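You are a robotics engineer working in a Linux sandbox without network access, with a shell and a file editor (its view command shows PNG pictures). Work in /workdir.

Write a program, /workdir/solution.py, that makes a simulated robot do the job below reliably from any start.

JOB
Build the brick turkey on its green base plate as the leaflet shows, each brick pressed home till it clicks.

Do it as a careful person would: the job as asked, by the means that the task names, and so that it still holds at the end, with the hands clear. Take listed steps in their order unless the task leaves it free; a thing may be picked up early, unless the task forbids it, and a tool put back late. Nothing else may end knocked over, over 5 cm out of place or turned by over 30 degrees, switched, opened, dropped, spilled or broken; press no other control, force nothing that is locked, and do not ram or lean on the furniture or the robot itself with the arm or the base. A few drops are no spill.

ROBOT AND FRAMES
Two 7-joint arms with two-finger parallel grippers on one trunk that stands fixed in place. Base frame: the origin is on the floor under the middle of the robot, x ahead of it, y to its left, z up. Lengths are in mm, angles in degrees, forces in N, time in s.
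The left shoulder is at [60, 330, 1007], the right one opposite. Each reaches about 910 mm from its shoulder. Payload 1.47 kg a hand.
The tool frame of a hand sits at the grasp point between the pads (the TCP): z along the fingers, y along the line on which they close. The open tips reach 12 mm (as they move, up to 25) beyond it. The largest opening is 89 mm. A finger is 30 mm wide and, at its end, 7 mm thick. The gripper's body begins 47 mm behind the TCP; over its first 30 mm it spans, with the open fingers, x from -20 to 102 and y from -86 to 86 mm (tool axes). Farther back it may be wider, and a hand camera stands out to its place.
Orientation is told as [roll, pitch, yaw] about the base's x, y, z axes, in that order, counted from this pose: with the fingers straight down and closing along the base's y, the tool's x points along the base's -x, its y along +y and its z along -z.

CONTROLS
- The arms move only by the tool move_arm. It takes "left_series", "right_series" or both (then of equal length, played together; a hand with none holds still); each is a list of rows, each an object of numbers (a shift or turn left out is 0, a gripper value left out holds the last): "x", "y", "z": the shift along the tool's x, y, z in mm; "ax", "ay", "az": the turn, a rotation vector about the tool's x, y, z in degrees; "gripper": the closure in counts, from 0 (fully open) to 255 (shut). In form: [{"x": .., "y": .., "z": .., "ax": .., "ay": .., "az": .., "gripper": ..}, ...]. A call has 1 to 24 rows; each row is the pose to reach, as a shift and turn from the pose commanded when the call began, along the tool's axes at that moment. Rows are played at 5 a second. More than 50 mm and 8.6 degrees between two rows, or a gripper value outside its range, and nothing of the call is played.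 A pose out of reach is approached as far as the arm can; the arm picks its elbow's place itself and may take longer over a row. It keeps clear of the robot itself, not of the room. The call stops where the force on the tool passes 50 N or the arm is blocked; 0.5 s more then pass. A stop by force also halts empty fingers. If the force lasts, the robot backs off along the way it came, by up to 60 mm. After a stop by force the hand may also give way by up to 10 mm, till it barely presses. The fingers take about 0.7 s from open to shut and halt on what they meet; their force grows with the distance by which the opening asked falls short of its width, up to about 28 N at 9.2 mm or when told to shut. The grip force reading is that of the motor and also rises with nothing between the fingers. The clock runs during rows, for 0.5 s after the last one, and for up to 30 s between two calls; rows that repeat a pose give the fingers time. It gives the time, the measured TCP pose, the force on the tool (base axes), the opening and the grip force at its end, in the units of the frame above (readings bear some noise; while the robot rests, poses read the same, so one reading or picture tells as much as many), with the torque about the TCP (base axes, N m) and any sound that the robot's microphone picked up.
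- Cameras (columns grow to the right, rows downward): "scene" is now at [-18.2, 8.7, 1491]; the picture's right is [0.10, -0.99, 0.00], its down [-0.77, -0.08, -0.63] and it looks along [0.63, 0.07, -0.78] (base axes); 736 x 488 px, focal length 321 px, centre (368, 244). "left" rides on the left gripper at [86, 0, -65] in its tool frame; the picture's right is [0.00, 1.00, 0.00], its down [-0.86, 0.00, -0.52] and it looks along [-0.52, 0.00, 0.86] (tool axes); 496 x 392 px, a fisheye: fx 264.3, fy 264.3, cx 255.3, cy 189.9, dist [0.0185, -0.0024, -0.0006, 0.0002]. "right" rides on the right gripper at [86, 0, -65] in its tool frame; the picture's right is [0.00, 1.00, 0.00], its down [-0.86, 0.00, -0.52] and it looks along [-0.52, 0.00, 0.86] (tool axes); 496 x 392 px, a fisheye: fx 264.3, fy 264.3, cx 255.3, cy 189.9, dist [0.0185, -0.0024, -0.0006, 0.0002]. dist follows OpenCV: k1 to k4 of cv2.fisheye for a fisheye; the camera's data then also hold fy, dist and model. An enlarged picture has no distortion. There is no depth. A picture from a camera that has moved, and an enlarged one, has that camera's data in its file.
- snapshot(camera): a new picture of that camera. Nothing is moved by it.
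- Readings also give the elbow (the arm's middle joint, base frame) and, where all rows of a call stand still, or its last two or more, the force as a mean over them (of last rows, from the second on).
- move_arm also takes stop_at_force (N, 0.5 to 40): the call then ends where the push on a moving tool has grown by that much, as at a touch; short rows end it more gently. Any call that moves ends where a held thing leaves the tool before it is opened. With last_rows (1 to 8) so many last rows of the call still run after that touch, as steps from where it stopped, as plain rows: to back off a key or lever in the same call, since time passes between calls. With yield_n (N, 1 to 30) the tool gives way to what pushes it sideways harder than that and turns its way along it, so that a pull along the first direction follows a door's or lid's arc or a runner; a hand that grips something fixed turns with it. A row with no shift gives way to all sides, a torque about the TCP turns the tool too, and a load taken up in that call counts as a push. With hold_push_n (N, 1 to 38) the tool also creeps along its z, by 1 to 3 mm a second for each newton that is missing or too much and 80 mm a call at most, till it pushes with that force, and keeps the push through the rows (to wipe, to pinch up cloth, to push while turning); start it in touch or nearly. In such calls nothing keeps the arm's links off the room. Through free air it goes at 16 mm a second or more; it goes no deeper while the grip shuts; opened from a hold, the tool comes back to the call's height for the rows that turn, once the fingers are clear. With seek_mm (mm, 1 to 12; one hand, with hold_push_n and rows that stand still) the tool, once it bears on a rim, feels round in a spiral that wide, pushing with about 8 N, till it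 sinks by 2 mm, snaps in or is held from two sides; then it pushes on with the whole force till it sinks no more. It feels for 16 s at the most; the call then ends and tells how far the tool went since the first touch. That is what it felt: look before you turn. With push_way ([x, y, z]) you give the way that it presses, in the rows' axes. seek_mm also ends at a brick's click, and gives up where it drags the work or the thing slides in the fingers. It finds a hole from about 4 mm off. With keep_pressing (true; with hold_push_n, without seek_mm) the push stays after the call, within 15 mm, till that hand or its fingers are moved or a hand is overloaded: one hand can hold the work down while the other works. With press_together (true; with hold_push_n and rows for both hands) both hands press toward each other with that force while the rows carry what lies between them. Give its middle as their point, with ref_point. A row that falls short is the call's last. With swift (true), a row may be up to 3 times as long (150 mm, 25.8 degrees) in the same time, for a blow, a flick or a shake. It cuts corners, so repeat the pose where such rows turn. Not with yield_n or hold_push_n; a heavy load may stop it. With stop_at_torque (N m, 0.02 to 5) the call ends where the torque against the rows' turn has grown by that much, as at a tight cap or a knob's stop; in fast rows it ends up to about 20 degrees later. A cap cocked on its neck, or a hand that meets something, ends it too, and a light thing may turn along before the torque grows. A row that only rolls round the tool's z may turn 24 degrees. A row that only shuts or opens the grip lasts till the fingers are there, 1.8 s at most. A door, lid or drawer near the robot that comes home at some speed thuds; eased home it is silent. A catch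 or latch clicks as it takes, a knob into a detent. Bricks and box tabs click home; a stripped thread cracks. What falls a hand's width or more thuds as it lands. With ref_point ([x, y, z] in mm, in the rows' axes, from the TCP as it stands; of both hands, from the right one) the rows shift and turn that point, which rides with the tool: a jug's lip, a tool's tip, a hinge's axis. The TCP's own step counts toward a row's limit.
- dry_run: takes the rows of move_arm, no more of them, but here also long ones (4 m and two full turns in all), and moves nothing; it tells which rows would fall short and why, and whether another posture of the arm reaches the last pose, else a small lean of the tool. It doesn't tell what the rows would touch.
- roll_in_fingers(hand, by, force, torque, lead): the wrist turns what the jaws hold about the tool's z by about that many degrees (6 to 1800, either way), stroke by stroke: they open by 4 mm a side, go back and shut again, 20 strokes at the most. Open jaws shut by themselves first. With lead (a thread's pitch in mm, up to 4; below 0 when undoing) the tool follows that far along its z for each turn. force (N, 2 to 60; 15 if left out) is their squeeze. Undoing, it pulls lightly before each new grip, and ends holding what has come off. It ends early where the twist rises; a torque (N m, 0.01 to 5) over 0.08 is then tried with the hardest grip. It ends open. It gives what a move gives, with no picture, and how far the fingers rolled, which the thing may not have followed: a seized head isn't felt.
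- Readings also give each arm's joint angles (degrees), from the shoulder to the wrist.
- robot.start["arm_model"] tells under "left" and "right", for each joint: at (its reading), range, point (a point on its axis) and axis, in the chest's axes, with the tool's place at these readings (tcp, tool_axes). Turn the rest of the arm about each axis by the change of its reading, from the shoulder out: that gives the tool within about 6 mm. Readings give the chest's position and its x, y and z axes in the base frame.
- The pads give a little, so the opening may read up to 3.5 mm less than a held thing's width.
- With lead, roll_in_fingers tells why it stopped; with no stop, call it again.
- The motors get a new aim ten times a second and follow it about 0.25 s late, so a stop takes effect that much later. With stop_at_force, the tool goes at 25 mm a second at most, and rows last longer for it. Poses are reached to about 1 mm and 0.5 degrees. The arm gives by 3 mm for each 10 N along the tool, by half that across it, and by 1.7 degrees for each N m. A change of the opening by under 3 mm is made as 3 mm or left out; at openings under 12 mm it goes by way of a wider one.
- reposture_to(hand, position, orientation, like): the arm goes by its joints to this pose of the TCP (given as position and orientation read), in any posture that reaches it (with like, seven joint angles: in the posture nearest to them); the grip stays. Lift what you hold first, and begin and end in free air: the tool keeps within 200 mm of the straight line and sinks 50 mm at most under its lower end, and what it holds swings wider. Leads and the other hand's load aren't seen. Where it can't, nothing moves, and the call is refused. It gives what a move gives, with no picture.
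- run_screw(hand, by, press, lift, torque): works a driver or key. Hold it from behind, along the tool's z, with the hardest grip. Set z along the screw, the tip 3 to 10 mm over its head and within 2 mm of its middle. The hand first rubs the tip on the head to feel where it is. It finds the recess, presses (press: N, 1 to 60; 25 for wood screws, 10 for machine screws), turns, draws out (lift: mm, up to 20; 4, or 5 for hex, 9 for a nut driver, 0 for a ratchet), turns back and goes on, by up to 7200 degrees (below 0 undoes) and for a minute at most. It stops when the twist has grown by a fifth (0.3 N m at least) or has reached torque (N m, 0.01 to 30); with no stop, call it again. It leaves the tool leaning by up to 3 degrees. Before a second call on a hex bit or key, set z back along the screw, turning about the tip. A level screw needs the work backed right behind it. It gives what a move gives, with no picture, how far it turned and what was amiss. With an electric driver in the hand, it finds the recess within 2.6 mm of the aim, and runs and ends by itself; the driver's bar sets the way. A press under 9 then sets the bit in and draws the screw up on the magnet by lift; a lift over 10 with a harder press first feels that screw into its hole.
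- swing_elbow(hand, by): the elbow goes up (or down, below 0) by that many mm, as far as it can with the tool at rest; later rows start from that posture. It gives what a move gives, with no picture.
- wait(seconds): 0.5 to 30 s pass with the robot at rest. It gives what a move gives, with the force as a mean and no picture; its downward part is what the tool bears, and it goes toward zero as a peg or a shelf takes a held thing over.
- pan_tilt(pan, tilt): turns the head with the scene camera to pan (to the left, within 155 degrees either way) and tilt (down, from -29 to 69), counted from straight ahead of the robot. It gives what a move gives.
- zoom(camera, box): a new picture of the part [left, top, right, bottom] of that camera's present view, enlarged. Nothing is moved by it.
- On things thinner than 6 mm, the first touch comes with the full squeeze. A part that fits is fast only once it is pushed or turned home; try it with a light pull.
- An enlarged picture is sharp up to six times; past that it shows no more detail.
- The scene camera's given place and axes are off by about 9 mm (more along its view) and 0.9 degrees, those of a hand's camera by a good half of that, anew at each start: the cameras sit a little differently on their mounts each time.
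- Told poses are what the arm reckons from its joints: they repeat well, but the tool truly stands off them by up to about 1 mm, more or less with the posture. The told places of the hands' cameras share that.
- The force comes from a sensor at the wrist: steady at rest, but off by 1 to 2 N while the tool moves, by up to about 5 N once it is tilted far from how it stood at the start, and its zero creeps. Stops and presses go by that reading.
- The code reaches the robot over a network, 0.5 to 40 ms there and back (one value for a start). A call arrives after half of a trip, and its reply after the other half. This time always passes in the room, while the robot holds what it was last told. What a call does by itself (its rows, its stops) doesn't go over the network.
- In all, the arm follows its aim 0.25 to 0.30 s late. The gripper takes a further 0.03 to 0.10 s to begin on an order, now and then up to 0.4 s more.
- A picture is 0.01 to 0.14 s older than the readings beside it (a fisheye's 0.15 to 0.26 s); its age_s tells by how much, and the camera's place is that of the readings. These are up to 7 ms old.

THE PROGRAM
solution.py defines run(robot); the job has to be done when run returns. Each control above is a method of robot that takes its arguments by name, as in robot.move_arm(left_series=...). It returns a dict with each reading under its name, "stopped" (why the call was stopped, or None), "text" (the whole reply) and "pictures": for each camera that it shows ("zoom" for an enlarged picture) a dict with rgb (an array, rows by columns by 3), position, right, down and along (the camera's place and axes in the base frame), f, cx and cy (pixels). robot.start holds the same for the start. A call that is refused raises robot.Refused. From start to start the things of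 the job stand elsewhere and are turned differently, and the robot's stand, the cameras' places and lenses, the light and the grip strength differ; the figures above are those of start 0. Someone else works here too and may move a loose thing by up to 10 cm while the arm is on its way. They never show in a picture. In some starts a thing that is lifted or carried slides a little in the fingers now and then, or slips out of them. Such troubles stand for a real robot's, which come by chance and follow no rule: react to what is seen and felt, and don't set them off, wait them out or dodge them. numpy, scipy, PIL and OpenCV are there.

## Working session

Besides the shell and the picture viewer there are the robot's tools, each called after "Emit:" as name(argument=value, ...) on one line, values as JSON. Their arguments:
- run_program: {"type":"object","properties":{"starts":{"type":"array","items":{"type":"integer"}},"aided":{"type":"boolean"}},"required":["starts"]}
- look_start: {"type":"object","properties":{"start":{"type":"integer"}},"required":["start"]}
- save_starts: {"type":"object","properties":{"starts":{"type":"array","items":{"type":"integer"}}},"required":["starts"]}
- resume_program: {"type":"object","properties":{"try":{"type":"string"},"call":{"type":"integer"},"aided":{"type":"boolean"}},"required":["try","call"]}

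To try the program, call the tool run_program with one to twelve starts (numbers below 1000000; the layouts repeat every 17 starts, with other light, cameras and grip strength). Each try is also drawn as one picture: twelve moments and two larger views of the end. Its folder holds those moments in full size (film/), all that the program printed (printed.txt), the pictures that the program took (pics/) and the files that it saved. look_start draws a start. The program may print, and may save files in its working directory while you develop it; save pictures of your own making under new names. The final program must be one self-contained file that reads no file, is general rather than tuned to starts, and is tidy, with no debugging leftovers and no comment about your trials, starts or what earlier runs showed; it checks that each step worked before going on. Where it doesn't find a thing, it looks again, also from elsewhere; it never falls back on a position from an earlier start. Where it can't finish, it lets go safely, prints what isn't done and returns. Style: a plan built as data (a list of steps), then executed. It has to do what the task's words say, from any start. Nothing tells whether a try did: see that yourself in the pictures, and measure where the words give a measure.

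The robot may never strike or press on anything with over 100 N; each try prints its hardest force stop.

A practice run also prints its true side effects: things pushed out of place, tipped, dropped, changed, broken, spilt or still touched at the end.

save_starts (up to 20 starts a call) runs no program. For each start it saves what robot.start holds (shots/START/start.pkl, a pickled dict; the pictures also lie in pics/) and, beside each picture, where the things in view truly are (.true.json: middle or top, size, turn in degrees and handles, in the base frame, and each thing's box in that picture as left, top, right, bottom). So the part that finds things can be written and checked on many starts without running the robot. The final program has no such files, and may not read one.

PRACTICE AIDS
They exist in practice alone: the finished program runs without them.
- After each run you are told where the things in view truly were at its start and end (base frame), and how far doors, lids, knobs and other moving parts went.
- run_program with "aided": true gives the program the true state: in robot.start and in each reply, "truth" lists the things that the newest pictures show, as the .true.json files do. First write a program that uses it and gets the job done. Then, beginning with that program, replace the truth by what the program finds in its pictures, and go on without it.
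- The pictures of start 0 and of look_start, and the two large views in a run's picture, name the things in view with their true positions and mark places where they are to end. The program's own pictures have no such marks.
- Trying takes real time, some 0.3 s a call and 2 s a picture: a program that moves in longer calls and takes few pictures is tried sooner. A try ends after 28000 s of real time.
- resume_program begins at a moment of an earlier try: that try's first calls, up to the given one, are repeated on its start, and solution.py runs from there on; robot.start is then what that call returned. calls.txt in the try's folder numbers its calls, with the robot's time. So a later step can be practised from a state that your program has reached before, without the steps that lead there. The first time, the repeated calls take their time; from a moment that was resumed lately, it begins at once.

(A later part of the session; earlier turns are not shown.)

```bash
cd /workdir && cat src/55_grips.py; sed -n 1,290p src/60_build.py
```

```text
# ---------------------------------------------------------------- grips

TIP_HEIGHT, PLATE_TIP_HEIGHT = 7.5, 1.7
LOOK_HEIGHT = 45.0
LEAN_RANGE = (-20, 55)


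@dataclass
class Grip:
    """A way to hold a brick: the hand's pose in the brick's frame, and the width between the pads."""
    frame: np.ndarray
    width: float

    @property
    def tilt(self):
        """The brick's tilt when it is set down: none, unless the hand would have to lean too far."""
        axis, fingers = self.frame[:3, 1], self.frame[:3, 2]
        lean = np.degrees(np.arctan2(np.cross(UP, fingers) @ axis, fingers[2]))
        return axis * (np.clip(lean, *LEAN_RANGE) - lean)


def falls_back(kind, tilt):
    """Whether a brick that is let go on an edge, with this tilt, falls away from upright."""
    if norm(tilt) < 5:
        return False
    corners = apply(pose(tilt=tilt), kind.hull - UP * kind.height / 2)
    return corners[corners[:, 2].argmin()] @ np.cross(tilt, UP) / norm(tilt) < 1.5


@dataclass
class Way:
    """A way to take a brick. frame is the brick's pose, or one that looks the same."""
    cost: float
    arm: Arm
    brick: Brick
    frame: np.ndarray
    grip: Grip
    opening: float


def grips_for(step):
    """The grips with which the step's brick can be put in its place."""
    kind, grips = step.kind, []
    shift = apply(pose(yaw=-step.turn), (*step.hand_shift, 0))[:2]
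    height = TIP_HEIGHT if kind.height >= BRICK_H else PLATE_TIP_HEIGHT
    for turn in np.subtract(step.hand_turns, step.turn):
        width = 2 * kind.half[int(turn % 180 == 0)]
        grips.append(Grip(pose((*shift, height + tip_length(width)), turn), width))
    return grips


def grips_to_move(brick):
    """Grips that will do to carry a brick elsewhere, however it lies, each with a cost."""
    kind, axes, up = brick.kind, list(brick.frame[:3, :2].T), brick.frame[2, :3]
    if kind.form == "round":
        axes = [np.cross(brick.frame[:3, 2], UP)] if abs(up[2]) < 0.8 else axes + [np.add(*axes), np.subtract(*axes)]
    up = np.sign(up) * (abs(up) == abs(up).max())
    bottom, top = np.percentile(brick.corners[:, 2], (0, 100))
    leans, shifts, rises = (0, -11, 11, -20, 20, -28, 28), (0, -7, 7, -13, 13), range(0, 13, 3)
    for (index, axis), sign, lean, shift, rise in product(enumerate(axes), (1, -1), leans, shifts, rises):
        across, width = sign * axis / norm(axis), 2 * kind.half[index % 2]
        if abs(across[2]) > 0.45:
            continue
        ahead = np.cross(across, UP) / norm(np.cross(across, UP))
        tips = pose(brick.centre + shift * ahead)
        tips[:3, :3] = np.c_[ahead, across, np.cross(ahead, across)] @ pose(tilt=(0, lean, 0))[:3, :3]
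        tips[2, 3] = max(bottom + 1 + abs(tips[2, :2]) @ (15, width / 2 + 7), top - 35) + rise
        tips = inv(brick.frame) @ tips
        by_lip = kind.form == "slope" and index == 0 and up[2] > 0
        overlap = (SLOPE_LIP if by_lip else (kind.body.corners @ up).max()) - tips[:3, 3] @ up
        if overlap > 2:
            grip = Grip(tips @ pose(tip_length(width) * UP), width)
            cost = shift ** 2 + 5 * (abs(lean) + abs(rise - 6)) + 150 * max(0, 5 - overlap) + 15 * max(0, 10 - overlap)
            yield grip, cost + 10 * norm(grip.tilt) + 1000 * falls_back(kind, grip.tilt)


def symmetries(brick):
    return [brick.frame @ pose(yaw=turn) for turn in range(0, 360, brick.kind.period)]


# ---------------------------------------------------------------- building

EASY_RADIUS, EASY_GAP = 640.0, 140.0
ATTEMPTS = 8
TURNS = sorted(range(-150, 181, 30), key=abs)
ASIDE, HOVER, DRIFT = 2.5, STUD_H + 2, 0.15
HAND_CAMERA_SPREAD = (6, 6, 10, 0.6, 0.6, 0.6)
SCENE_CAMERA_SPREAD = (9, 9, 20, 1, 1, 1)


def box_round(centre, reach):
    return np.asarray(centre) + np.array(list(product(*[(-r, r) for r in reach])))


class Builder:
    def __init__(self, robot):
        self.robot, self.bench = robot, Bench()
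        self.arms = [Arm(robot, side, self.bench) for side in ("left", "right")]
        self.scene_correction = None
        self.todo, self.setbacks = [], 0
        self.random = np.random.default_rng(0)

    # ------------------------------------------------------------ looking

    def scene_view(self, centre, reach):
        lens = self.robot.start["pictures"]["scene"]
        correction = np.eye(4) if self.scene_correction is None else self.scene_correction
        points = centre + np.array([(reach[0], 0, 0), (-reach[0], 0, 0), (0, reach[1], 0), (0, -reach[1], 0)])
        return View(zoom(self.robot, "scene", lens, camera_frame(lens) @ correction, points), correction)

    def survey(self):
        """Finds the mat, the model and the bricks still to be used, with the arms out of the way."""
        bench = self.bench
        for arm in sorted(self.arms, key=lambda arm: -arm.read("position")[2]):
            arm.park()
        near = bench.find_mat(self.scene_view((600, 0, bench.level), (400, 800)))
        known = bench.base
        sighting = bench.find_model(self.scene_view(near, (150, 150)), near)
        if self.scene_correction is None and known is not None and any(arm.calibrated for arm in self.arms):
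            if abs(wrapped(yaw_of(known) - yaw_of(sighting.frame))) > 90:
                known = known @ pose(yaw=180)
            self.scene_correction, base, _ = calibrate([sighting], known, [0.1] * 6, SCENE_CAMERA_SPREAD)
            bench.place_model(base)
            bench.find_mat(self.scene_view((600, 0, bench.level), (400, 800)))
        elif not any(arm.calibrated for arm in self.arms):
            bench.level = bench.base[2, 3]
        middle = np.r_[bench.mat.mean(axis=0), bench.level]
        centres = [middle + [20, y, 8] for y in (-360, 0, 360)]
        charts = [Chart(self.scene_view(centre, (240, 260)), centre, (260, 260)) for centre in centres]
        bench.find_loose(charts, [step.kind for step in self.todo] if self.scene_correction is not None else [])

    def missing(self):
        return Counter(step.kind for step in self.todo) - Counter(brick.kind for brick in self.bench.loose)

    def search(self):
        """Looks for missing bricks with the hands' cameras: where the survey left hints, from all
        sides of the model, then all over the mat. Failing that, it takes the doubtful ones.
        After several setbacks, it doubts what the survey has seen of the step's brick, too."""
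        bench = self.bench
        if self.setbacks > 2:
            bench.doubtful += [brick for brick in bench.loose if brick.kind is self.todo[0].kind]
            bench.loose = [brick for brick in bench.loose if brick not in bench.doubtful]
        stations = [(place, 0) for place in bench.hints]
        stations += [(bench.base[:2, 3], twist) for twist in (0, 120, -120)]
        stations += [(place, 0) for place in sorted(bench.places(-60, 170), key=lambda place: place[1])]
        for place, twist in stations:
            if not self.missing():
                break
            arm = min(self.arms, key=lambda arm: arm.radius(place))
            self.engage(arm)
            radius, azimuth = arm.polar(pose((*place, 0)))[:2]
            hands = (arm.from_polar((r, azimuth, bench.level + 200, twist, 0, 0, 0)) for r in np.arange(radius, 300, -10))
            if (hand := next((h for h in hands if arm.reaches(h) and bench.room_to_clutter(h) > 20), None)) is not None:
                arm.travel(hand, MAX_OPENING)
                view = arm.look(box_round((*place, bench.level), (120, 120, 0)))
                bench.find_stray(view, place, self.missing(), arm.blinds())
        for brick in bench.doubtful:
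            if self.missing()[brick.kind] and not bench.collides(brick):
                bench.loose.append(brick)

    def engage(self, arm):
        """Makes this the arm at work."""
        for other in self.arms:
            if other is not arm:
                other.park()
        if not arm.calibrated:
            self.calibrate_hand(arm)

    def calibrate_hand(self, arm):
        """Finds how the hand's camera sits, from three views of the model. The first hand also feels
        how high the model stands."""
        bench, sightings, first = self.bench, [], not any(other.calibrated for other in self.arms)

        def go(inward, sideways, twist, height):
            radius, azimuth = arm.polar(bench.base)[:2]
            arm.travel(arm.from_polar((min(radius, 710) - inward, azimuth + np.degrees(sideways / radius),
                                       bench.top + height, twist, 0, 0, 0)), MAX_OPENING)

        stations = ((30, -30, -90), (50, 0, 0), (30, 30, 90))[::arm.sign]
        if first:
            go(*stations[0], 160)
            self.find_level(arm)
        for station in stations:
            go(*station, 95)
            sightings.append(self.sight_model(arm, 30, (10, 10, 10, 2, 2, 5)))
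            bench.base = sightings[-1].frame
        bench.base = pose(np.mean([s.frame[:3, 3] for s in sightings], axis=0), yaw_of(bench.base))
        if first:
            self.touch_model(arm, PITCH / 2)
            bench.level = arm.hand[2, 3] - tip_length(0) - (bench.top - bench.level)
            arm.move(raised(arm.hand, 50))
        correction, base, misfit = calibrate(sightings, levelled(bench.base, bench.level),
                                             (20, 20, 0.01, 0.01, 0.01, 10), HAND_CAMERA_SPREAD)
        if misfit > 4:
            raise Setback("the views of the base plate disagree")
        arm.correction, arm.calibrated, bench.base = correction, True, base

    def find_level(self, arm):
        """Finds the plate at any height near that which the head's camera gave."""
        bench = self.bench
        view = arm.look(box_round(bench.base[:3, 3], (110, 110, 0)))
        sightings = [spot(view, bench.built, turned(raised(bench.base, height), (0, -4, 4)), 60,
                          (10, 10, 15, 2, 2, 5), arm.blinds()) for height in range(-60, 61, 20)]
        best = max(filter(None, sightings), key=lambda sighting: sighting.support, default=None)
        if best is None:
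            raise Setback("the base plate isn't where it was")
        bench.base, bench.level = best.frame, best.frame[2, 3]

    def sight_model(self, arm, radius, spread, view=None, blinds=()):
        bench = self.bench
        view = view or arm.look(box_round(bench.base[:3, 3], (75, 75, 0)))
        guesses = turned(bench.base, (0, -4, 4) if radius > 10 else (0,))
        sighting = spot(view, bench.built, guesses, radius, spread, arm.blinds() + list(blinds))
        if sighting is None:
            raise Setback("the model isn't where it was")
        return sighting

    def locate_model(self, arm, radius, view=None, blinds=()):
        bench = self.bench
        sighting = self.sight_model(arm, radius, (5, 5, 1, 0.5, 0.5, 5), view, blinds)
        bench.base = sighting.steadied(levelled(bench.base, bench.level), np.inf)

    def touch_model(self, arm, aside=0.0):
        """Sets the shut fingertips amid the model's highest studs, or half a pitch aside, right on one."""
        bench = self.bench
        kind, place = max(bench.built, key=lambda part: part[1][2, 3] + part[0].height)
        top = apply(bench.base @ place, (*(kind.studs.mean(axis=0) + aside), kind.height + STUD_H + tip_length(0)))
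        radius, azimuth = arm.polar(pose(top))[:2]
        hand = arm.from_polar((min(radius, 712), azimuth, top[2], np.clip(arm.polar(arm.hand)[3], -90, 90), 0, 0, 0))
        arm.travel(raised(hand, 30), 0)
        if not arm.feel(raised(hand, -25), force=3, step=3):
            raise Setback("the fingers didn't meet the model")

    # ------------------------------------------------------------ choosing grips

    def pick_cost(self, arm, brick, frame, grip):
        """What it costs this arm to take the brick so, and the opening to come with; None if it can't.
        After setbacks the cost is partly chance, so that other ways get tried."""
        bench, hand = self.bench, frame @ grip.frame
        if tilt_of(hand) > 35 or not (arm.reaches(hand) and arm.reaches(raised(hand, LOOK_HEIGHT))):
            return None
        opening = min(grip.width + 12, MAX_OPENING)
        if bench.leeway(hand, opening, brick) < 3.5:
            opening = min(grip.width + 7, MAX_OPENING)
            if bench.leeway(hand, opening, brick) < 2:
                return None
        twist = arm.polar(hand)[3]
        cost = abs(twist - arm.polar(arm.hand)[3]) + 8 * max(0, abs(twist) - 130) + 200 * arm.parked
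        cost += 5 * max(0, 25 - arm.slack(hand)) + 20 * max(0, 20 - bench.room_to_clutter(hand, opening))
        cost += 50 * max(0, 8 - bench.room(hand, grip.width + 12, brick))
        return cost + self.random.uniform(0, 300 * max(0, self.setbacks - 1)), opening

    def ways(self, step, bricks):
        """The ways to take one of the bricks straight to its place, best first."""
        ways = []
        for arm, grip in product(self.arms, grips_for(step)):
            goal = self.bench.base @ step.place @ grip.frame
            if not arm.reaches(raised(goal, 30)):
                continue
            for brick in bricks:
                for frame in symmetries(brick):
                    if pick := self.pick_cost(arm, brick, frame, grip):
                        turn = abs(arm.polar(goal)[3] - arm.polar(frame @ grip.frame)[3])
                        stretch = 10 * max(0, 35 - arm.slack(goal)) + 8 * max(0, abs(arm.polar(goal)[3]) - 130)
                        ways.append(Way(pick[0] + turn + stretch, arm, brick, frame, grip, pick[1]))
        return sorted(ways, key=lambda way: way.cost)

    def usable(self, brick, frame, step):
        """Whether the step could be done with the brick if it lay in this pose."""
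        brick.frame, actual = frame, brick.frame
        ways = self.ways(step, [brick])
        brick.frame = actual
        return bool(ways)

    def ways_to_move(self, brick):
        """The best way to take the brick for each arm and each direction of the fingers, best first."""
        best = {}
        for (grip, cost), arm in product(sorted(grips_to_move(brick), key=lambda pair: pair[1]), self.arms):
            key = (arm, *grip.frame[:3, 1].round())
            limit = best[key].cost if key in best else np.inf
            if cost < limit and (pick := self.pick_cost(arm, brick, brick.frame, grip)) and cost + pick[0] < limit:
                best[key] = Way(cost + pick[0], arm, brick, brick.frame, grip, pick[1])
        return sorted(best.values(), key=lambda way: way.cost)

    # ------------------------------------------------------------ taking and moving bricks

    def look_closely(self, way):
        """Goes over the brick, and gives its pose as the hand's camera sees it; None if it lies
        quite otherwise than was thought."""
        bench, arm, brick, frame = self.bench, way.arm, way.brick, way.frame
        for _ in range(3):
            arm.travel(raised(frame @ way.grip.frame, LOOK_HEIGHT), way.opening)
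            view = arm.look(box_round(brick.centre, (brick.kind.radius + 22,) * 2 + (12,)))
            guesses = turned(frame, (0, -8, 8)) + ([levelled(frame, frame[2, 3])] if tilt_of(frame) < 35 else [])
            blinds = arm.blinds() + bench.model_blinds()
            sighting = spot(view, [(brick.kind, np.eye(4))], guesses, 20, (8, 8, 4, 6, 6, 10), blinds)
            if (sighting is None or sighting.support < CLEARLY_SEEN) and bench.reconsider(view, brick, blinds):
                return None
            if sighting is None:
                bench.dismiss(brick)
                raise Setback(f"the {brick.kind.name} isn't where it was")
            change = difference(sighting.frame, frame)
            frame = brick.frame = sighting.frame
            if norm(change[:3]) < 12 and norm(change[3:]) < 10:
                break
        brick.frame = sighting.steadied(levelled(frame, bench.level), 3, 2)
        return brick.frame

    def pick(self, way):
        """Takes the brick, unless a close look shows that this way won't do; returns whether it did.
        Where the fingertips have to be low, they first feel for what the brick lies on."""
        arm, brick, grip = way.arm, way.brick, way.grip
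        self.engage(arm)
        if (frame := self.look_closely(way)) is None:
            return False
        hand = frame @ grip.frame
        if self.bench.leeway(hand, way.opening, brick) < 0.5 or arm.slack(hand) < 0:
            return False
        tips = min(apply(hand, solid.corners)[:, 2].min() for solid in hand_solids(round(way.opening)))
        gap = min(tips - apply(frame, brick.kind.hull)[:, 2].min(), self.bench.room_below(hand, way.opening))
        low = gap < 4
        arm.move(hand @ pose((0, 0, 25)))
        if arm.feel(hand @ pose((0, 0, -(gap + 3) * low)), force=3 if low else 5, step=3 if low else 5):
            rise = arm.hand[2, 3] + max(gap, 1) * low - hand[2, 3]
            if rise > 3:
                raise Setback(f"the fingers met something beside the {brick.kind.name}")
            hand, frame = raised(hand, rise), raised(frame, rise * low)
        arm.settle(hand, (0.8, 0.6 if low else 2))
        if arm.grip(0) > grip.width + 3.5:
            arm.grip(way.opening)
            arm.move(raised(arm.hand, 1.5))
            arm.grip(0)
        if abs(arm.read("width") - grip.width) > 3.5:
            arm.grip(max(way.opening, arm.read("width") + 6))
            raise Setback(f"the fingers didn't close on the {brick.kind.name}")
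        self.bench.loose.remove(brick)
        arm.held = Brick(brick.kind, inv(arm.hand) @ frame)
        return True

    def free_places(self, arm, brick, keep_clear=()):
        """Places on the mat where the brick has room all round, the best first."""
        bench = self.bench
        places = bench.places(45, 24)
        gaps = cdist(places, [bench.base[:2, 3], *keep_clear]).min(axis=1) - BASE.radius - 10
        for other in set(bench.loose) - {brick}:
            gaps = np.minimum(gaps, norm(places - other.centre[:2], axis=1) - other.kind.radius)
        gaps -= brick.kind.radius
        cost = norm(places - brick.centre[:2], axis=1) + 8 * (40 - gaps).clip(0) + 3 * (arm.radius(places) - 620).clip(0)
        return [places[i] for i in np.argsort(cost) if gaps[i] > min(5, gaps.max() - 1)]

    def relocate(self, brick, step=None, keep_clear=()):
        """Carries a brick to a free place; given a step, to one from which that step can be done.
        One that lies on its side or its top is set down on an edge, so that it tips over.
        Returns False if there is no way to."""
        bench = self.bench
        for way in self.ways_to_move(brick):
            arm, tipping = way.arm, norm(way.grip.tilt) > 5
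            yaw = yaw_of(brick.frame @ way.grip.frame) - yaw_of(pose(tilt=way.grip.tilt) @ way.grip.frame)
            turns = TURNS[::-1] if falls_back(brick.kind, way.grip.tilt) else TURNS
            for place, turn in product(self.free_places(arm, brick, keep_clear), turns):
                frame = resting(brick.kind, np.r_[place, bench.level], yaw + turn, way.grip.tilt)
                hand = frame @ way.grip.frame
                if (arm.reaches(raised(hand, LOOK_HEIGHT)) and bench.room(hand, way.opening, brick) > 6
                        and bench.room_to_clutter(hand) > 20
                        and (tipping or not step or self.usable(brick, frame, step))):
                    if self.pick(way):
                        self.set_down(arm, frame)
                        if tipping:
```

```bash
cd /workdir && sed -n 290,530p src/60_build.py; cat dev/build.sh dev/x_log.py dev/x_drop.py dev/tr.sh dev/sum.sh
```

```text
                        if tipping:
                            self.get_bearings()
                    return True
        return False

    def set_down(self, arm, frame):
        """Puts the held brick on the mat in this pose."""
        hand = frame @ inv(arm.held.frame)
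        arm.travel(raised(hand, 20))
        arm.feel(raised(hand, -6), force=3, step=3)
        arm.let_go(10)
        arm.move(raised(arm.hand, LOOK_HEIGHT))

    # ------------------------------------------------------------ bringing the model near

    def strain(self, places):
        """By how much these places are too far from an arm, or too near the leaflet, to build at ease."""
        gaps = cdist(places, self.bench.clutter[:, :2]).min(axis=1, initial=np.inf)
        radii = np.max([arm.radius(places) for arm in self.arms], axis=0)
        return np.maximum(radii - EASY_RADIUS, EASY_GAP - gaps).clip(0)

    def bring_near(self):
        """Slides the model over the mat to where both arms work at ease, clearing its way first."""
        bench = self.bench
        here, sites = bench.base[:2, 3], bench.places(70, 12)
        strains = self.strain(sites)
        if self.strain([here])[0] < strains.min() + (18 if len(bench.built) == 1 else 45):
            return
        sites = sites[strains < strains.min() + 5]

        def in_the_way(site):
            corners = apply(bench.base, BASE.body.corners)
            swept = Solid(np.r_[corners - 30 * UP, corners + np.r_[site - here, 60], corners + 60 * UP,
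                                corners + np.r_[site - here, -30]])
            return [b for b in bench.loose if swept.distance(apply(b.frame, b.kind.surface)).min() < 15]

        site = min(sites, key=lambda site: norm(site - here) + 100 * len(in_the_way(site)))
        for _ in range(len(bench.loose)):
            if not any(self.relocate(brick, keep_clear=np.linspace(here, site, 5)) for brick in in_the_way(site)):
                break
        arm = min(self.arms, key=lambda arm: arm.radius(here))
        self.engage(arm)
        self.touch_model(arm)
        start = arm.hand
        arm.play([start] * 4 + line(start, pose((*(site - here), 0)) @ start, 6), hold_push_n=8)
        bench.base = pose((*(arm.hand - start)[:2, 3], 0)) @ bench.base
        arm.move(raised(arm.hand, 60), MAX_OPENING)
        self.locate_model(arm, 30)
        bench.place_model(bench.base)

    # ------------------------------------------------------------ attaching a brick

    def measure(self, arm, step, guesses, radius):
        """Finds the step's brick and the model in one picture, and gives the brick's sighting."""
        bench, kind = self.bench, step.kind
        around = box_round((bench.base @ step.place)[:3, 3], (55, 55, 0))
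        view = arm.look(np.r_[around, apply(guesses[0], kind.hull)])
        brick = spot(view, [(kind, np.eye(4))], guesses, 8, (3, 3, 3, 3, 3, 3), arm.blinds())
        if brick is None or brick.support < (FAIRLY_SEEN if arm.held and self.setbacks < 3 else 0):
            raise Setback(f"the {kind.name} isn't where it should be")
        self.locate_model(arm, radius, view, [(kind, brick.frame)])
        return brick

    def measure_held(self, arm, step):
        """Measures the model and the held brick, which may have slid or turned between the pads."""
        slides = [pose((0, 0, z), tilt=(0, turn, 0)) for z in (0, -3, 3, -7) for turn in (0, -7, 7, -15, 15)]
        middle = pose(arm.held.centre)
        guesses = [arm.hand @ middle @ slide @ inv(middle) @ arm.held.frame for slide in slides]
        sighting = self.measure(arm, step, guesses, 24)
        arm.held.frame = inv(arm.hand) @ sighting.steadied(arm.hand @ arm.held.frame, 2)

    def misplacement(self, step, frame):
        """How far a brick in this pose is from its place: (sideways, upward)."""
        offset = (inv(self.bench.base @ step.place) @ frame)[:3, 3]
        return norm(offset[:2]), offset[2]

    def over(self, arm, step, height, aside):
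        """The hand's pose that has the held brick this high over its place."""
        offset = pose((*(aside * np.array(step.away)), height))
        return self.bench.base @ offset @ step.place @ inv(arm.held.frame)

    def line_up(self, arm, step):
        """Brings the held brick down beside its neighbours, and sets it on its studs. Where it is
        in line with them, it comes to rest a mm below their tops."""
        bench = self.bench
        clear = max(bench.top - (bench.base @ step.place)[2, 3], STUD_H) + 14
        arm.travel(self.over(arm, step, clear, ASIDE))
        for _ in range(3):
            self.measure_held(arm, step)
            change = difference(self.over(arm, step, clear, ASIDE), arm.hand)
            if norm(change[:3]) < 5 and norm(change[3:]) < 3:
                break
            arm.move(self.over(arm, step, clear, ASIDE))
        arm.follow(line(arm.aim, self.over(arm, step, clear - 4, ASIDE)))
        if arm.feel(self.over(arm, step, HOVER, ASIDE), step=5):
            raise Setback(f"the {step.kind.name} met something on its way down")
        hover = pose(DRIFT * arm.inward) @ self.over(arm, step, HOVER, 0.1)
        for tries_left in (3, 2, 1, 0):
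            arm.settle(hover, (0.35, 2), arm.held.frame[:3, 3])
            if not arm.feel(raised(arm.hand, -10), force=2.5, step=1.5):
                raise Setback(f"there is nothing under the {step.kind.name}")
            sideways, upward = self.misplacement(step, arm.hand @ arm.held.frame)
            if sideways < (0.85 if upward < STUD_H - 0.7 else 0.55) or not tries_left:
                return
            arm.follow([raised(hover, 4), hover])

    def attach(self, arm, step):
        """Presses the held brick onto its place and lets go. Returns whether it is home."""
        self.line_up(arm, step)
        clicked = arm.press(step.force)
        brick, clear = arm.let_go(8), raised(arm.hand, 40)
        arm.move(clear)
        if not (clicked or self.drive_home(arm, step, brick)):
            return False
        self.bench.loose.remove(brick)
        self.bench.built.append((step.kind, step.place))
        return True

    def drive_home(self, arm, step, brick):
        """Until the brick clicks, looks how it sits and presses it with the fingertips.
        Returns False if it is off its studs and has to be taken again."""
        clear, opening = arm.hand, arm.read("width")
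        for share_of_force in (1, 1.15, 1.15, None):
            seat = self.bench.base @ step.place
            brick.frame = self.measure(arm, step, [seat, raised(seat, STUD_H)], 8).frame
            sideways, upward = self.misplacement(step, brick.frame)
            if upward > 2 and (sideways > 1 or not share_of_force):
                return False
            if share_of_force and self.press_top(arm, step, yaw_of(clear), share_of_force * step.force):
                return True
            arm.move(clear, opening)
        print(f"{step}: the brick sits in its place, but no click was heard")
        return True

    def over_top(self, step, yaw):
        """The hand's pose that has the shut fingertips just over the step's brick. A slope is pressed
        on its ridge, with their edge, since a press on its studs leaves it cocked."""
        height = step.kind.height + 2 * STUD_H + 4 + tip_length(0)
        if step.kind.form == "slope":
            return pose(apply(self.bench.base @ step.place, (FINGER_WIDTH / 2 - 1.7, 0, height)), yaw)
        return pose(apply(self.bench.base, step.place[:3, 3] + (*step.hand_shift, height)), yaw)

    def press_top(self, arm, step, yaw, force):
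        """Presses on the step's brick with the shut fingertips. Returns whether a click was heard."""
        tips = self.over_top(step, yaw)
        arm.travel(raised(tips, 20))
        arm.grip(0)
        arm.move(tips)
        arm.settle(tips, (0.7, 2))
        arm.feel(raised(tips, -18), force=3, step=2)
        clicked = arm.press(force)
        arm.move(raised(tips, 20))
        return clicked

    def firm_up(self):
        """After a joint was heard to pop open, presses on all bricks whose tops lie free."""
        bench = self.bench
        for step in PLAN[:len(bench.built) - 1]:
            for arm, turn in product(sorted(self.arms, key=lambda arm: arm.parked), step.hand_turns):
                yaw = yaw_of(bench.base) + turn
                if arm.reaches(tips := self.over_top(step, yaw)) and bench.room(raised(tips, -5), 0) > 0:
                    self.engage(arm)
                    self.press_top(arm, step, yaw, step.force)
                    break
        for arm in self.arms:
            arm.heard_pop = False

    # ------------------------------------------------------------ the whole job

    def make_way(self, step, bricks):
        """Moves one of the bricks, or else a neighbour of theirs, so that it can be taken."""
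        def distance(other):
            return min(norm(other.centre - brick.centre) for brick in bricks)

        neighbours = sorted((b for b in self.bench.loose if 0 < distance(b) < 110), key=distance)
        if not (any(self.relocate(b, step) for b in bricks) or any(self.relocate(b) for b in neighbours)):
            for brick in bricks:
                self.bench.dismiss(brick)
            raise Setback(f"no {step.kind.name} can be taken")

    def do(self, step):
        """Puts the step's brick on the model, after clearing away what is in the way."""
        bench = self.bench
        self.bring_near()
        for _ in range(10):
            if any(arm.heard_pop for arm in self.arms):
                self.firm_up()
            if any(self.relocate(b) for b in bench.loose if b.kind is not step.kind and bench.on_model(b)):
                continue
            bricks = [brick for brick in bench.loose if brick.kind is step.kind]
            bricks = [brick for brick in bricks if bench.on_model(brick)] or bricks
            if not bricks:
                raise Setback(f"no {step.kind.name} is in view")
            if not (ways := self.ways(step, bricks)):
                self.make_way(step, bricks)
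            elif self.pick(ways[0]) and self.attach(ways[0].arm, step):
                return
        raise Setback(f"the {step.kind.name} doesn't go on")

    def empty_hands(self):
        """Lifts the hands clear, and puts down what they still hold."""
        for arm in self.arms:
            if arm.parked:
                continue
            arm.play(line(arm.hand, raised(arm.hand, max(0, self.bench.cruise(arm.hand[:2, 3]) - arm.hand[2, 3]))))
            if arm.held and arm.read("width") > 5:
                place = self.free_places(arm, Brick(arm.held.kind, arm.hand @ arm.held.frame))[0]
                hand = arm.from_polar((*arm.polar(pose((*place, 0)))[:3], 90, 0, 0, 0))
                self.set_down(arm, pose((*place, self.bench.level), yaw_of(hand @ arm.held.frame)))
            arm.held = None

    def get_bearings(self):
        self.empty_hands()
        self.survey()
        if self.scene_correction is None:
            self.engage(min(self.arms, key=lambda arm: arm.radius(self.bench.base[:3, 3])))
            self.survey()
        self.search()

    def build(self, plan):
        troubles = (Setback, self.robot.Refused)
        self.todo = list(plan)
        while self.todo and self.setbacks < ATTEMPTS:
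            try:
                if self.setbacks or self.scene_correction is None:
                    self.get_bearings()
                self.do(self.todo[0])
                self.todo.pop(0)
                self.setbacks = 0
            except troubles as trouble:
                print(f"{self.todo[0]}: {trouble}")
                self.setbacks += 1
        for action in (self.empty_hands, *(arm.park for arm in self.arms)):
            with suppress(*troubles):
                action()
        print("Not done: " + ", ".join(map(str, self.todo)) if self.todo else "The turkey is built.")


def run(robot):
    Builder(robot).build(PLAN)
#!/bin/bash
# usage: build.sh [extra dev files appended]
cd /workdir; cat src/*.py "$@" > solution.py; python3 -m py_compile solution.py && wc -l solution.py


# ---- dev logging
import pickle, traceback, time
np.set_printoptions(suppress=True, linewidth=200, precision=2)
LOG=[]; OUT=open('trace.txt','w'); STATE=dict(clock=0,n=0,tag='')
def T(*a): print(f"[{STATE['clock']:.0f} #{STATE['n']}]",*a,file=OUT,flush=True)
class Proxy:
    def __init__(s,r): s._r=r; s.start=r.start; s.Refused=r.Refused
    def __getattr__(s,k):
        f=getattr(s._r,k)
        def g(**kw):
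            STATE['n']+=1
            r=f(**kw); STATE['clock']=r.get('clock',STATE['clock'])
            if r.get('truth'): STATE['truth']=r['truth']
            if k!='move_arm' and r.get('heard'): T('   HEARD in',k,r['heard'])
            if k=='move_arm':
                h='left' if 'left_series' in kw else 'right'
                ex={a:b for a,b in r.items() if not a.startswith(('left','right','chest','head','stopped')) and a not in('text','truth','pictures','clock')}
                T('   move',h[0],len(kw[h+'_series']),{a:b for a,b in kw.items() if 'series' not in a} or '',r[h+'_position'],r[h+'_orientation'],'F',r[h+'_ft_force'],'w',r[h+'_width'],r[h+'_grasp_force'],(r['stopped'] or '')[:260 if STATE['n']<40 or 'as much as was asked' not in str(r['stopped']) else 18],ex or '')
            return r
        return g
def wrap(cls,name,after=None,before=None):
    f=getattr(cls,name)
    def g(self,*a,**k):
        if before: before(self,*a,**k)
        try: r=f(self,*a,**k)
        except Setback as e:
            if not hasattr(e,'told'): e.told=1; T('SETBACK in',name,e); print(f"[{STATE['clock']:.0f} #{STATE['n']}]",end=' ')
            raise
        if after: after(self,r,*a,**k)
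        return r
    setattr(cls,name,g)
def ps(f): return f"{f[:3,3].round(1)} yaw {yaw_of(f):.1f} tilt {difference(f,pose(yaw=yaw_of(f)))[3:5].round(1)}"
def look_after(arm,view,points):
    b=arm.bench
    LOG.append(dict(n=STATE['n'],side=arm.side,rgb=view.rgb.astype(np.uint8),told=view.told,f=view.focal,c=view.centre,corr=arm.correction,hand=arm.hand,width=arm.read('width'),
        base=b.base.copy(),nbuilt=len(b.built),held=None if arm.held is None else (arm.held.kind.name,arm.held.frame.copy()),tag=STATE['tag'],truth=STATE.get('truth')))
wrap(Arm,'look',look_after)
_spot=spot
def spot(view,parts,guesses,*a,**k):
    s=_spot(view,parts,guesses,*a,**k); guess=guesses[0]
    if s is not None and LOG and LOG[-1]['n']==STATE['n']: LOG[-1].setdefault('spots',[]).append((parts[0][0].name,len(parts),s.frame,s.support,s.body_support))
    T('  spot',parts[0][0].name,len(parts),None if s is None else (f'{s.support:.2f} {s.body_support:.2f}',difference(s.frame,guess).round(1).tolist(),ps(s.frame)))
    return s
def tag(t):
    def f(self,*a,**k): STATE['tag']=t; T(t,*[x for x in a if isinstance(x,Step)])
    return f
wrap(Builder,'survey',lambda s,r,*a:[T('  base',ps(s.bench.base),'level',s.bench.level,'hints',s.bench.hints,'doubt',[(b.kind.name,ps(b.frame)) for b in s.bench.doubtful])]+[T('  loose',b.kind.name,ps(b.frame)) for b in s.bench.loose],tag('survey'))
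wrap(Builder,'calibrate_hand',lambda s,r,arm:T('  calibrated',arm.side,difference(arm.correction,np.eye(4)),ps(s.bench.base)),tag('calib'))
wrap(Builder,'pick',lambda s,r,w:T('  held',ps(w.arm.held.frame),w.arm.read('joint angles')) if r else T('  REPLAN'),lambda s,w:(tag('pick')(s),T('  way',w.arm.side,w.brick.kind.name,ps(w.frame),'cost',round(w.cost),'opening',w.opening)))
wrap(Builder,'attach',lambda s,r,arm,step:T('  home',r,arm.read('joint angles')),tag('attach'))
wrap(Builder,'relocate',None,tag('relocate')); wrap(Builder,'set_down',None,tag('set_down')); wrap(Builder,'touch_model',None,tag('touch')); wrap(Builder,'do',None,tag('do'))
def rel(s,arm,step): return difference(inv(s.bench.base)@arm.hand@arm.held.frame,step.place)
wrap(Builder,'measure',lambda s,r,arm,step,*a:T('  measured',difference(inv(s.bench.base)@r.frame,step.place)) if arm.held is None else None)
wrap(Builder,'drive_home',None,tag('drive_home')); wrap(Builder,'firm_up',None,tag('FIRM_UP')); wrap(Bench,'find_stray',lambda b,r,v,p,k,*a:T('  STRAY',p,[x.name for x in k],'last',b.loose and (b.loose[-1].kind.name,ps(b.loose[-1].frame)))); wrap(Builder,'empty_hands',None,tag('empty')); wrap(Builder,'find_level',None,tag('level'))
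wrap(Builder,'measure_held',lambda s,r,arm,step,*a:(STATE.update(step=step,b=s),T('  in hand',ps(arm.held.frame),'rel',rel(s,arm,step))))
wrap(Arm,'press',lambda arm,r,f:T('  PRESSED',STATE['step'],'grip' if arm.held else 'tips','click',r,rel(STATE['b'],arm,STATE['step']) if arm.held else ''))
wrap(Arm,'feel',lambda arm,r,*a,**k:T('  TOUCH',rel(STATE['b'],arm,STATE['step'])) if arm.held and k.get('force')==2.5 else None)
wrap(Arm,'settle',lambda arm,r,*a,**k:T('  settled',rel(STATE['b'],arm,STATE['step'])) if arm.held else None)
_run=run
def run(robot):
    try: _run(Proxy(robot))
    except Exception: traceback.print_exc(file=OUT); print(traceback.format_exc()[-150:])
    pickle.dump(LOG,open('log.pkl','wb')); OUT.close()
wrap(Bench,'reconsider',lambda b,r,*a:T('  RECONSIDER',r,r and ps(b.loose[-1].frame)))


_line_up=Builder.line_up; DROP=dict(rng=None,done=set())
def line_up(self,arm,step):
    i=PLAN.index(step); bench=self.bench
    if DROP['rng'] is None: DROP['rng']=np.random.default_rng(int(abs(bench.base[0,3])*100)); DROP['phase']=DROP['rng'].integers(3)
    rng=DROP['rng']
    if i not in DROP['done'] and i%3==DROP['phase']:
        DROP['done'].add(i)
        clear=max(bench.top-(bench.base@step.place)[2,3],STUD_H)+14
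        hand=pose((*rng.uniform(-1,1,2)*rng.choice([50,90]),0))@self.over(arm,step,clear+rng.uniform(0,35),0)
        if arm.reaches(hand) and bench.room_to_clutter(hand)>10:
            arm.travel(hand); arm.grip(arm.read('width')+8); arm.move(raised(arm.hand,30)); arm.grip(0); T('DROPPED',step); STATE['dropped']=step.kind
            raise Setback('dropped')
    return _line_up(self,arm,step)
Builder.line_up=line_up
def truth_after(s,r,*a):
    for t in STATE.get('truth') or []:
        if 'dropped' in STATE and t['name']==[n for n,k in TN.items() if k is STATE['dropped']][0]: T('  truth',t['name'],t['centre'],t['yaw'],t['tilt'],t['foot_top_z'])
TN={'orange two-by-four building plate':ORANGE_PLATE,'orange two-by-four brick':ORANGE_4,'brown two-by-four brick':BROWN_4,'brown two-by-two brick':BROWN_2,'red two-by-three brick':RED_3,'red two-by-two brick':RED_2,'yellow two-by-four brick':YELLOW_4,'yellow two-by-two sloped brick':YELLOW_SLOPE,'yellow two-by-three building plate':YELLOW_PLATE,'black round brick':BLACK_ROUND}
wrap(Builder,'survey',truth_after); wrap(Bench,'find_stray',truth_after)
#!/bin/bash
# tr.sh RUN [from call] [to call] : compact trace
awk -v a=${2:-0} -v b=${3:-99999} '{match($0,/#[0-9]+/); n=substr($0,RSTART+1,RLENGTH-1)+0; if(n>=a&&n<=b)print}' /workdir/runs/$1*/trace.txt | sed 's/stopped in row \([0-9]*\).*as far along as t[a-z]*/ROW\1/; s/stop_at_force/stop/; s/hold_push_n/push/; s/  */ /g' | cut -c1-${W:-200}
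#!/bin/bash
# sum.sh RUNPREFIX : per start click summary + anomalies
for d in /workdir/runs/$1*; do echo "== $(basename $d): grip-click $(grep -c 'grip click True' $d/trace.txt) tips-click $(grep -c 'tips click True' $d/trace.txt) touches $(grep -c TOUCH $d/trace.txt) homes $(grep -c 'home True' $d/trace.txt) setdowns $(grep -c set_down $d/trace.txt)"
grep -E "REPLAN|STRAY|FIRM|click False|SETBACK|home False|HEARD|Error|'heard': '[^c]" $d/trace.txt | sed 's/  */ /g' | cut -c1-${W:-130}; done
```

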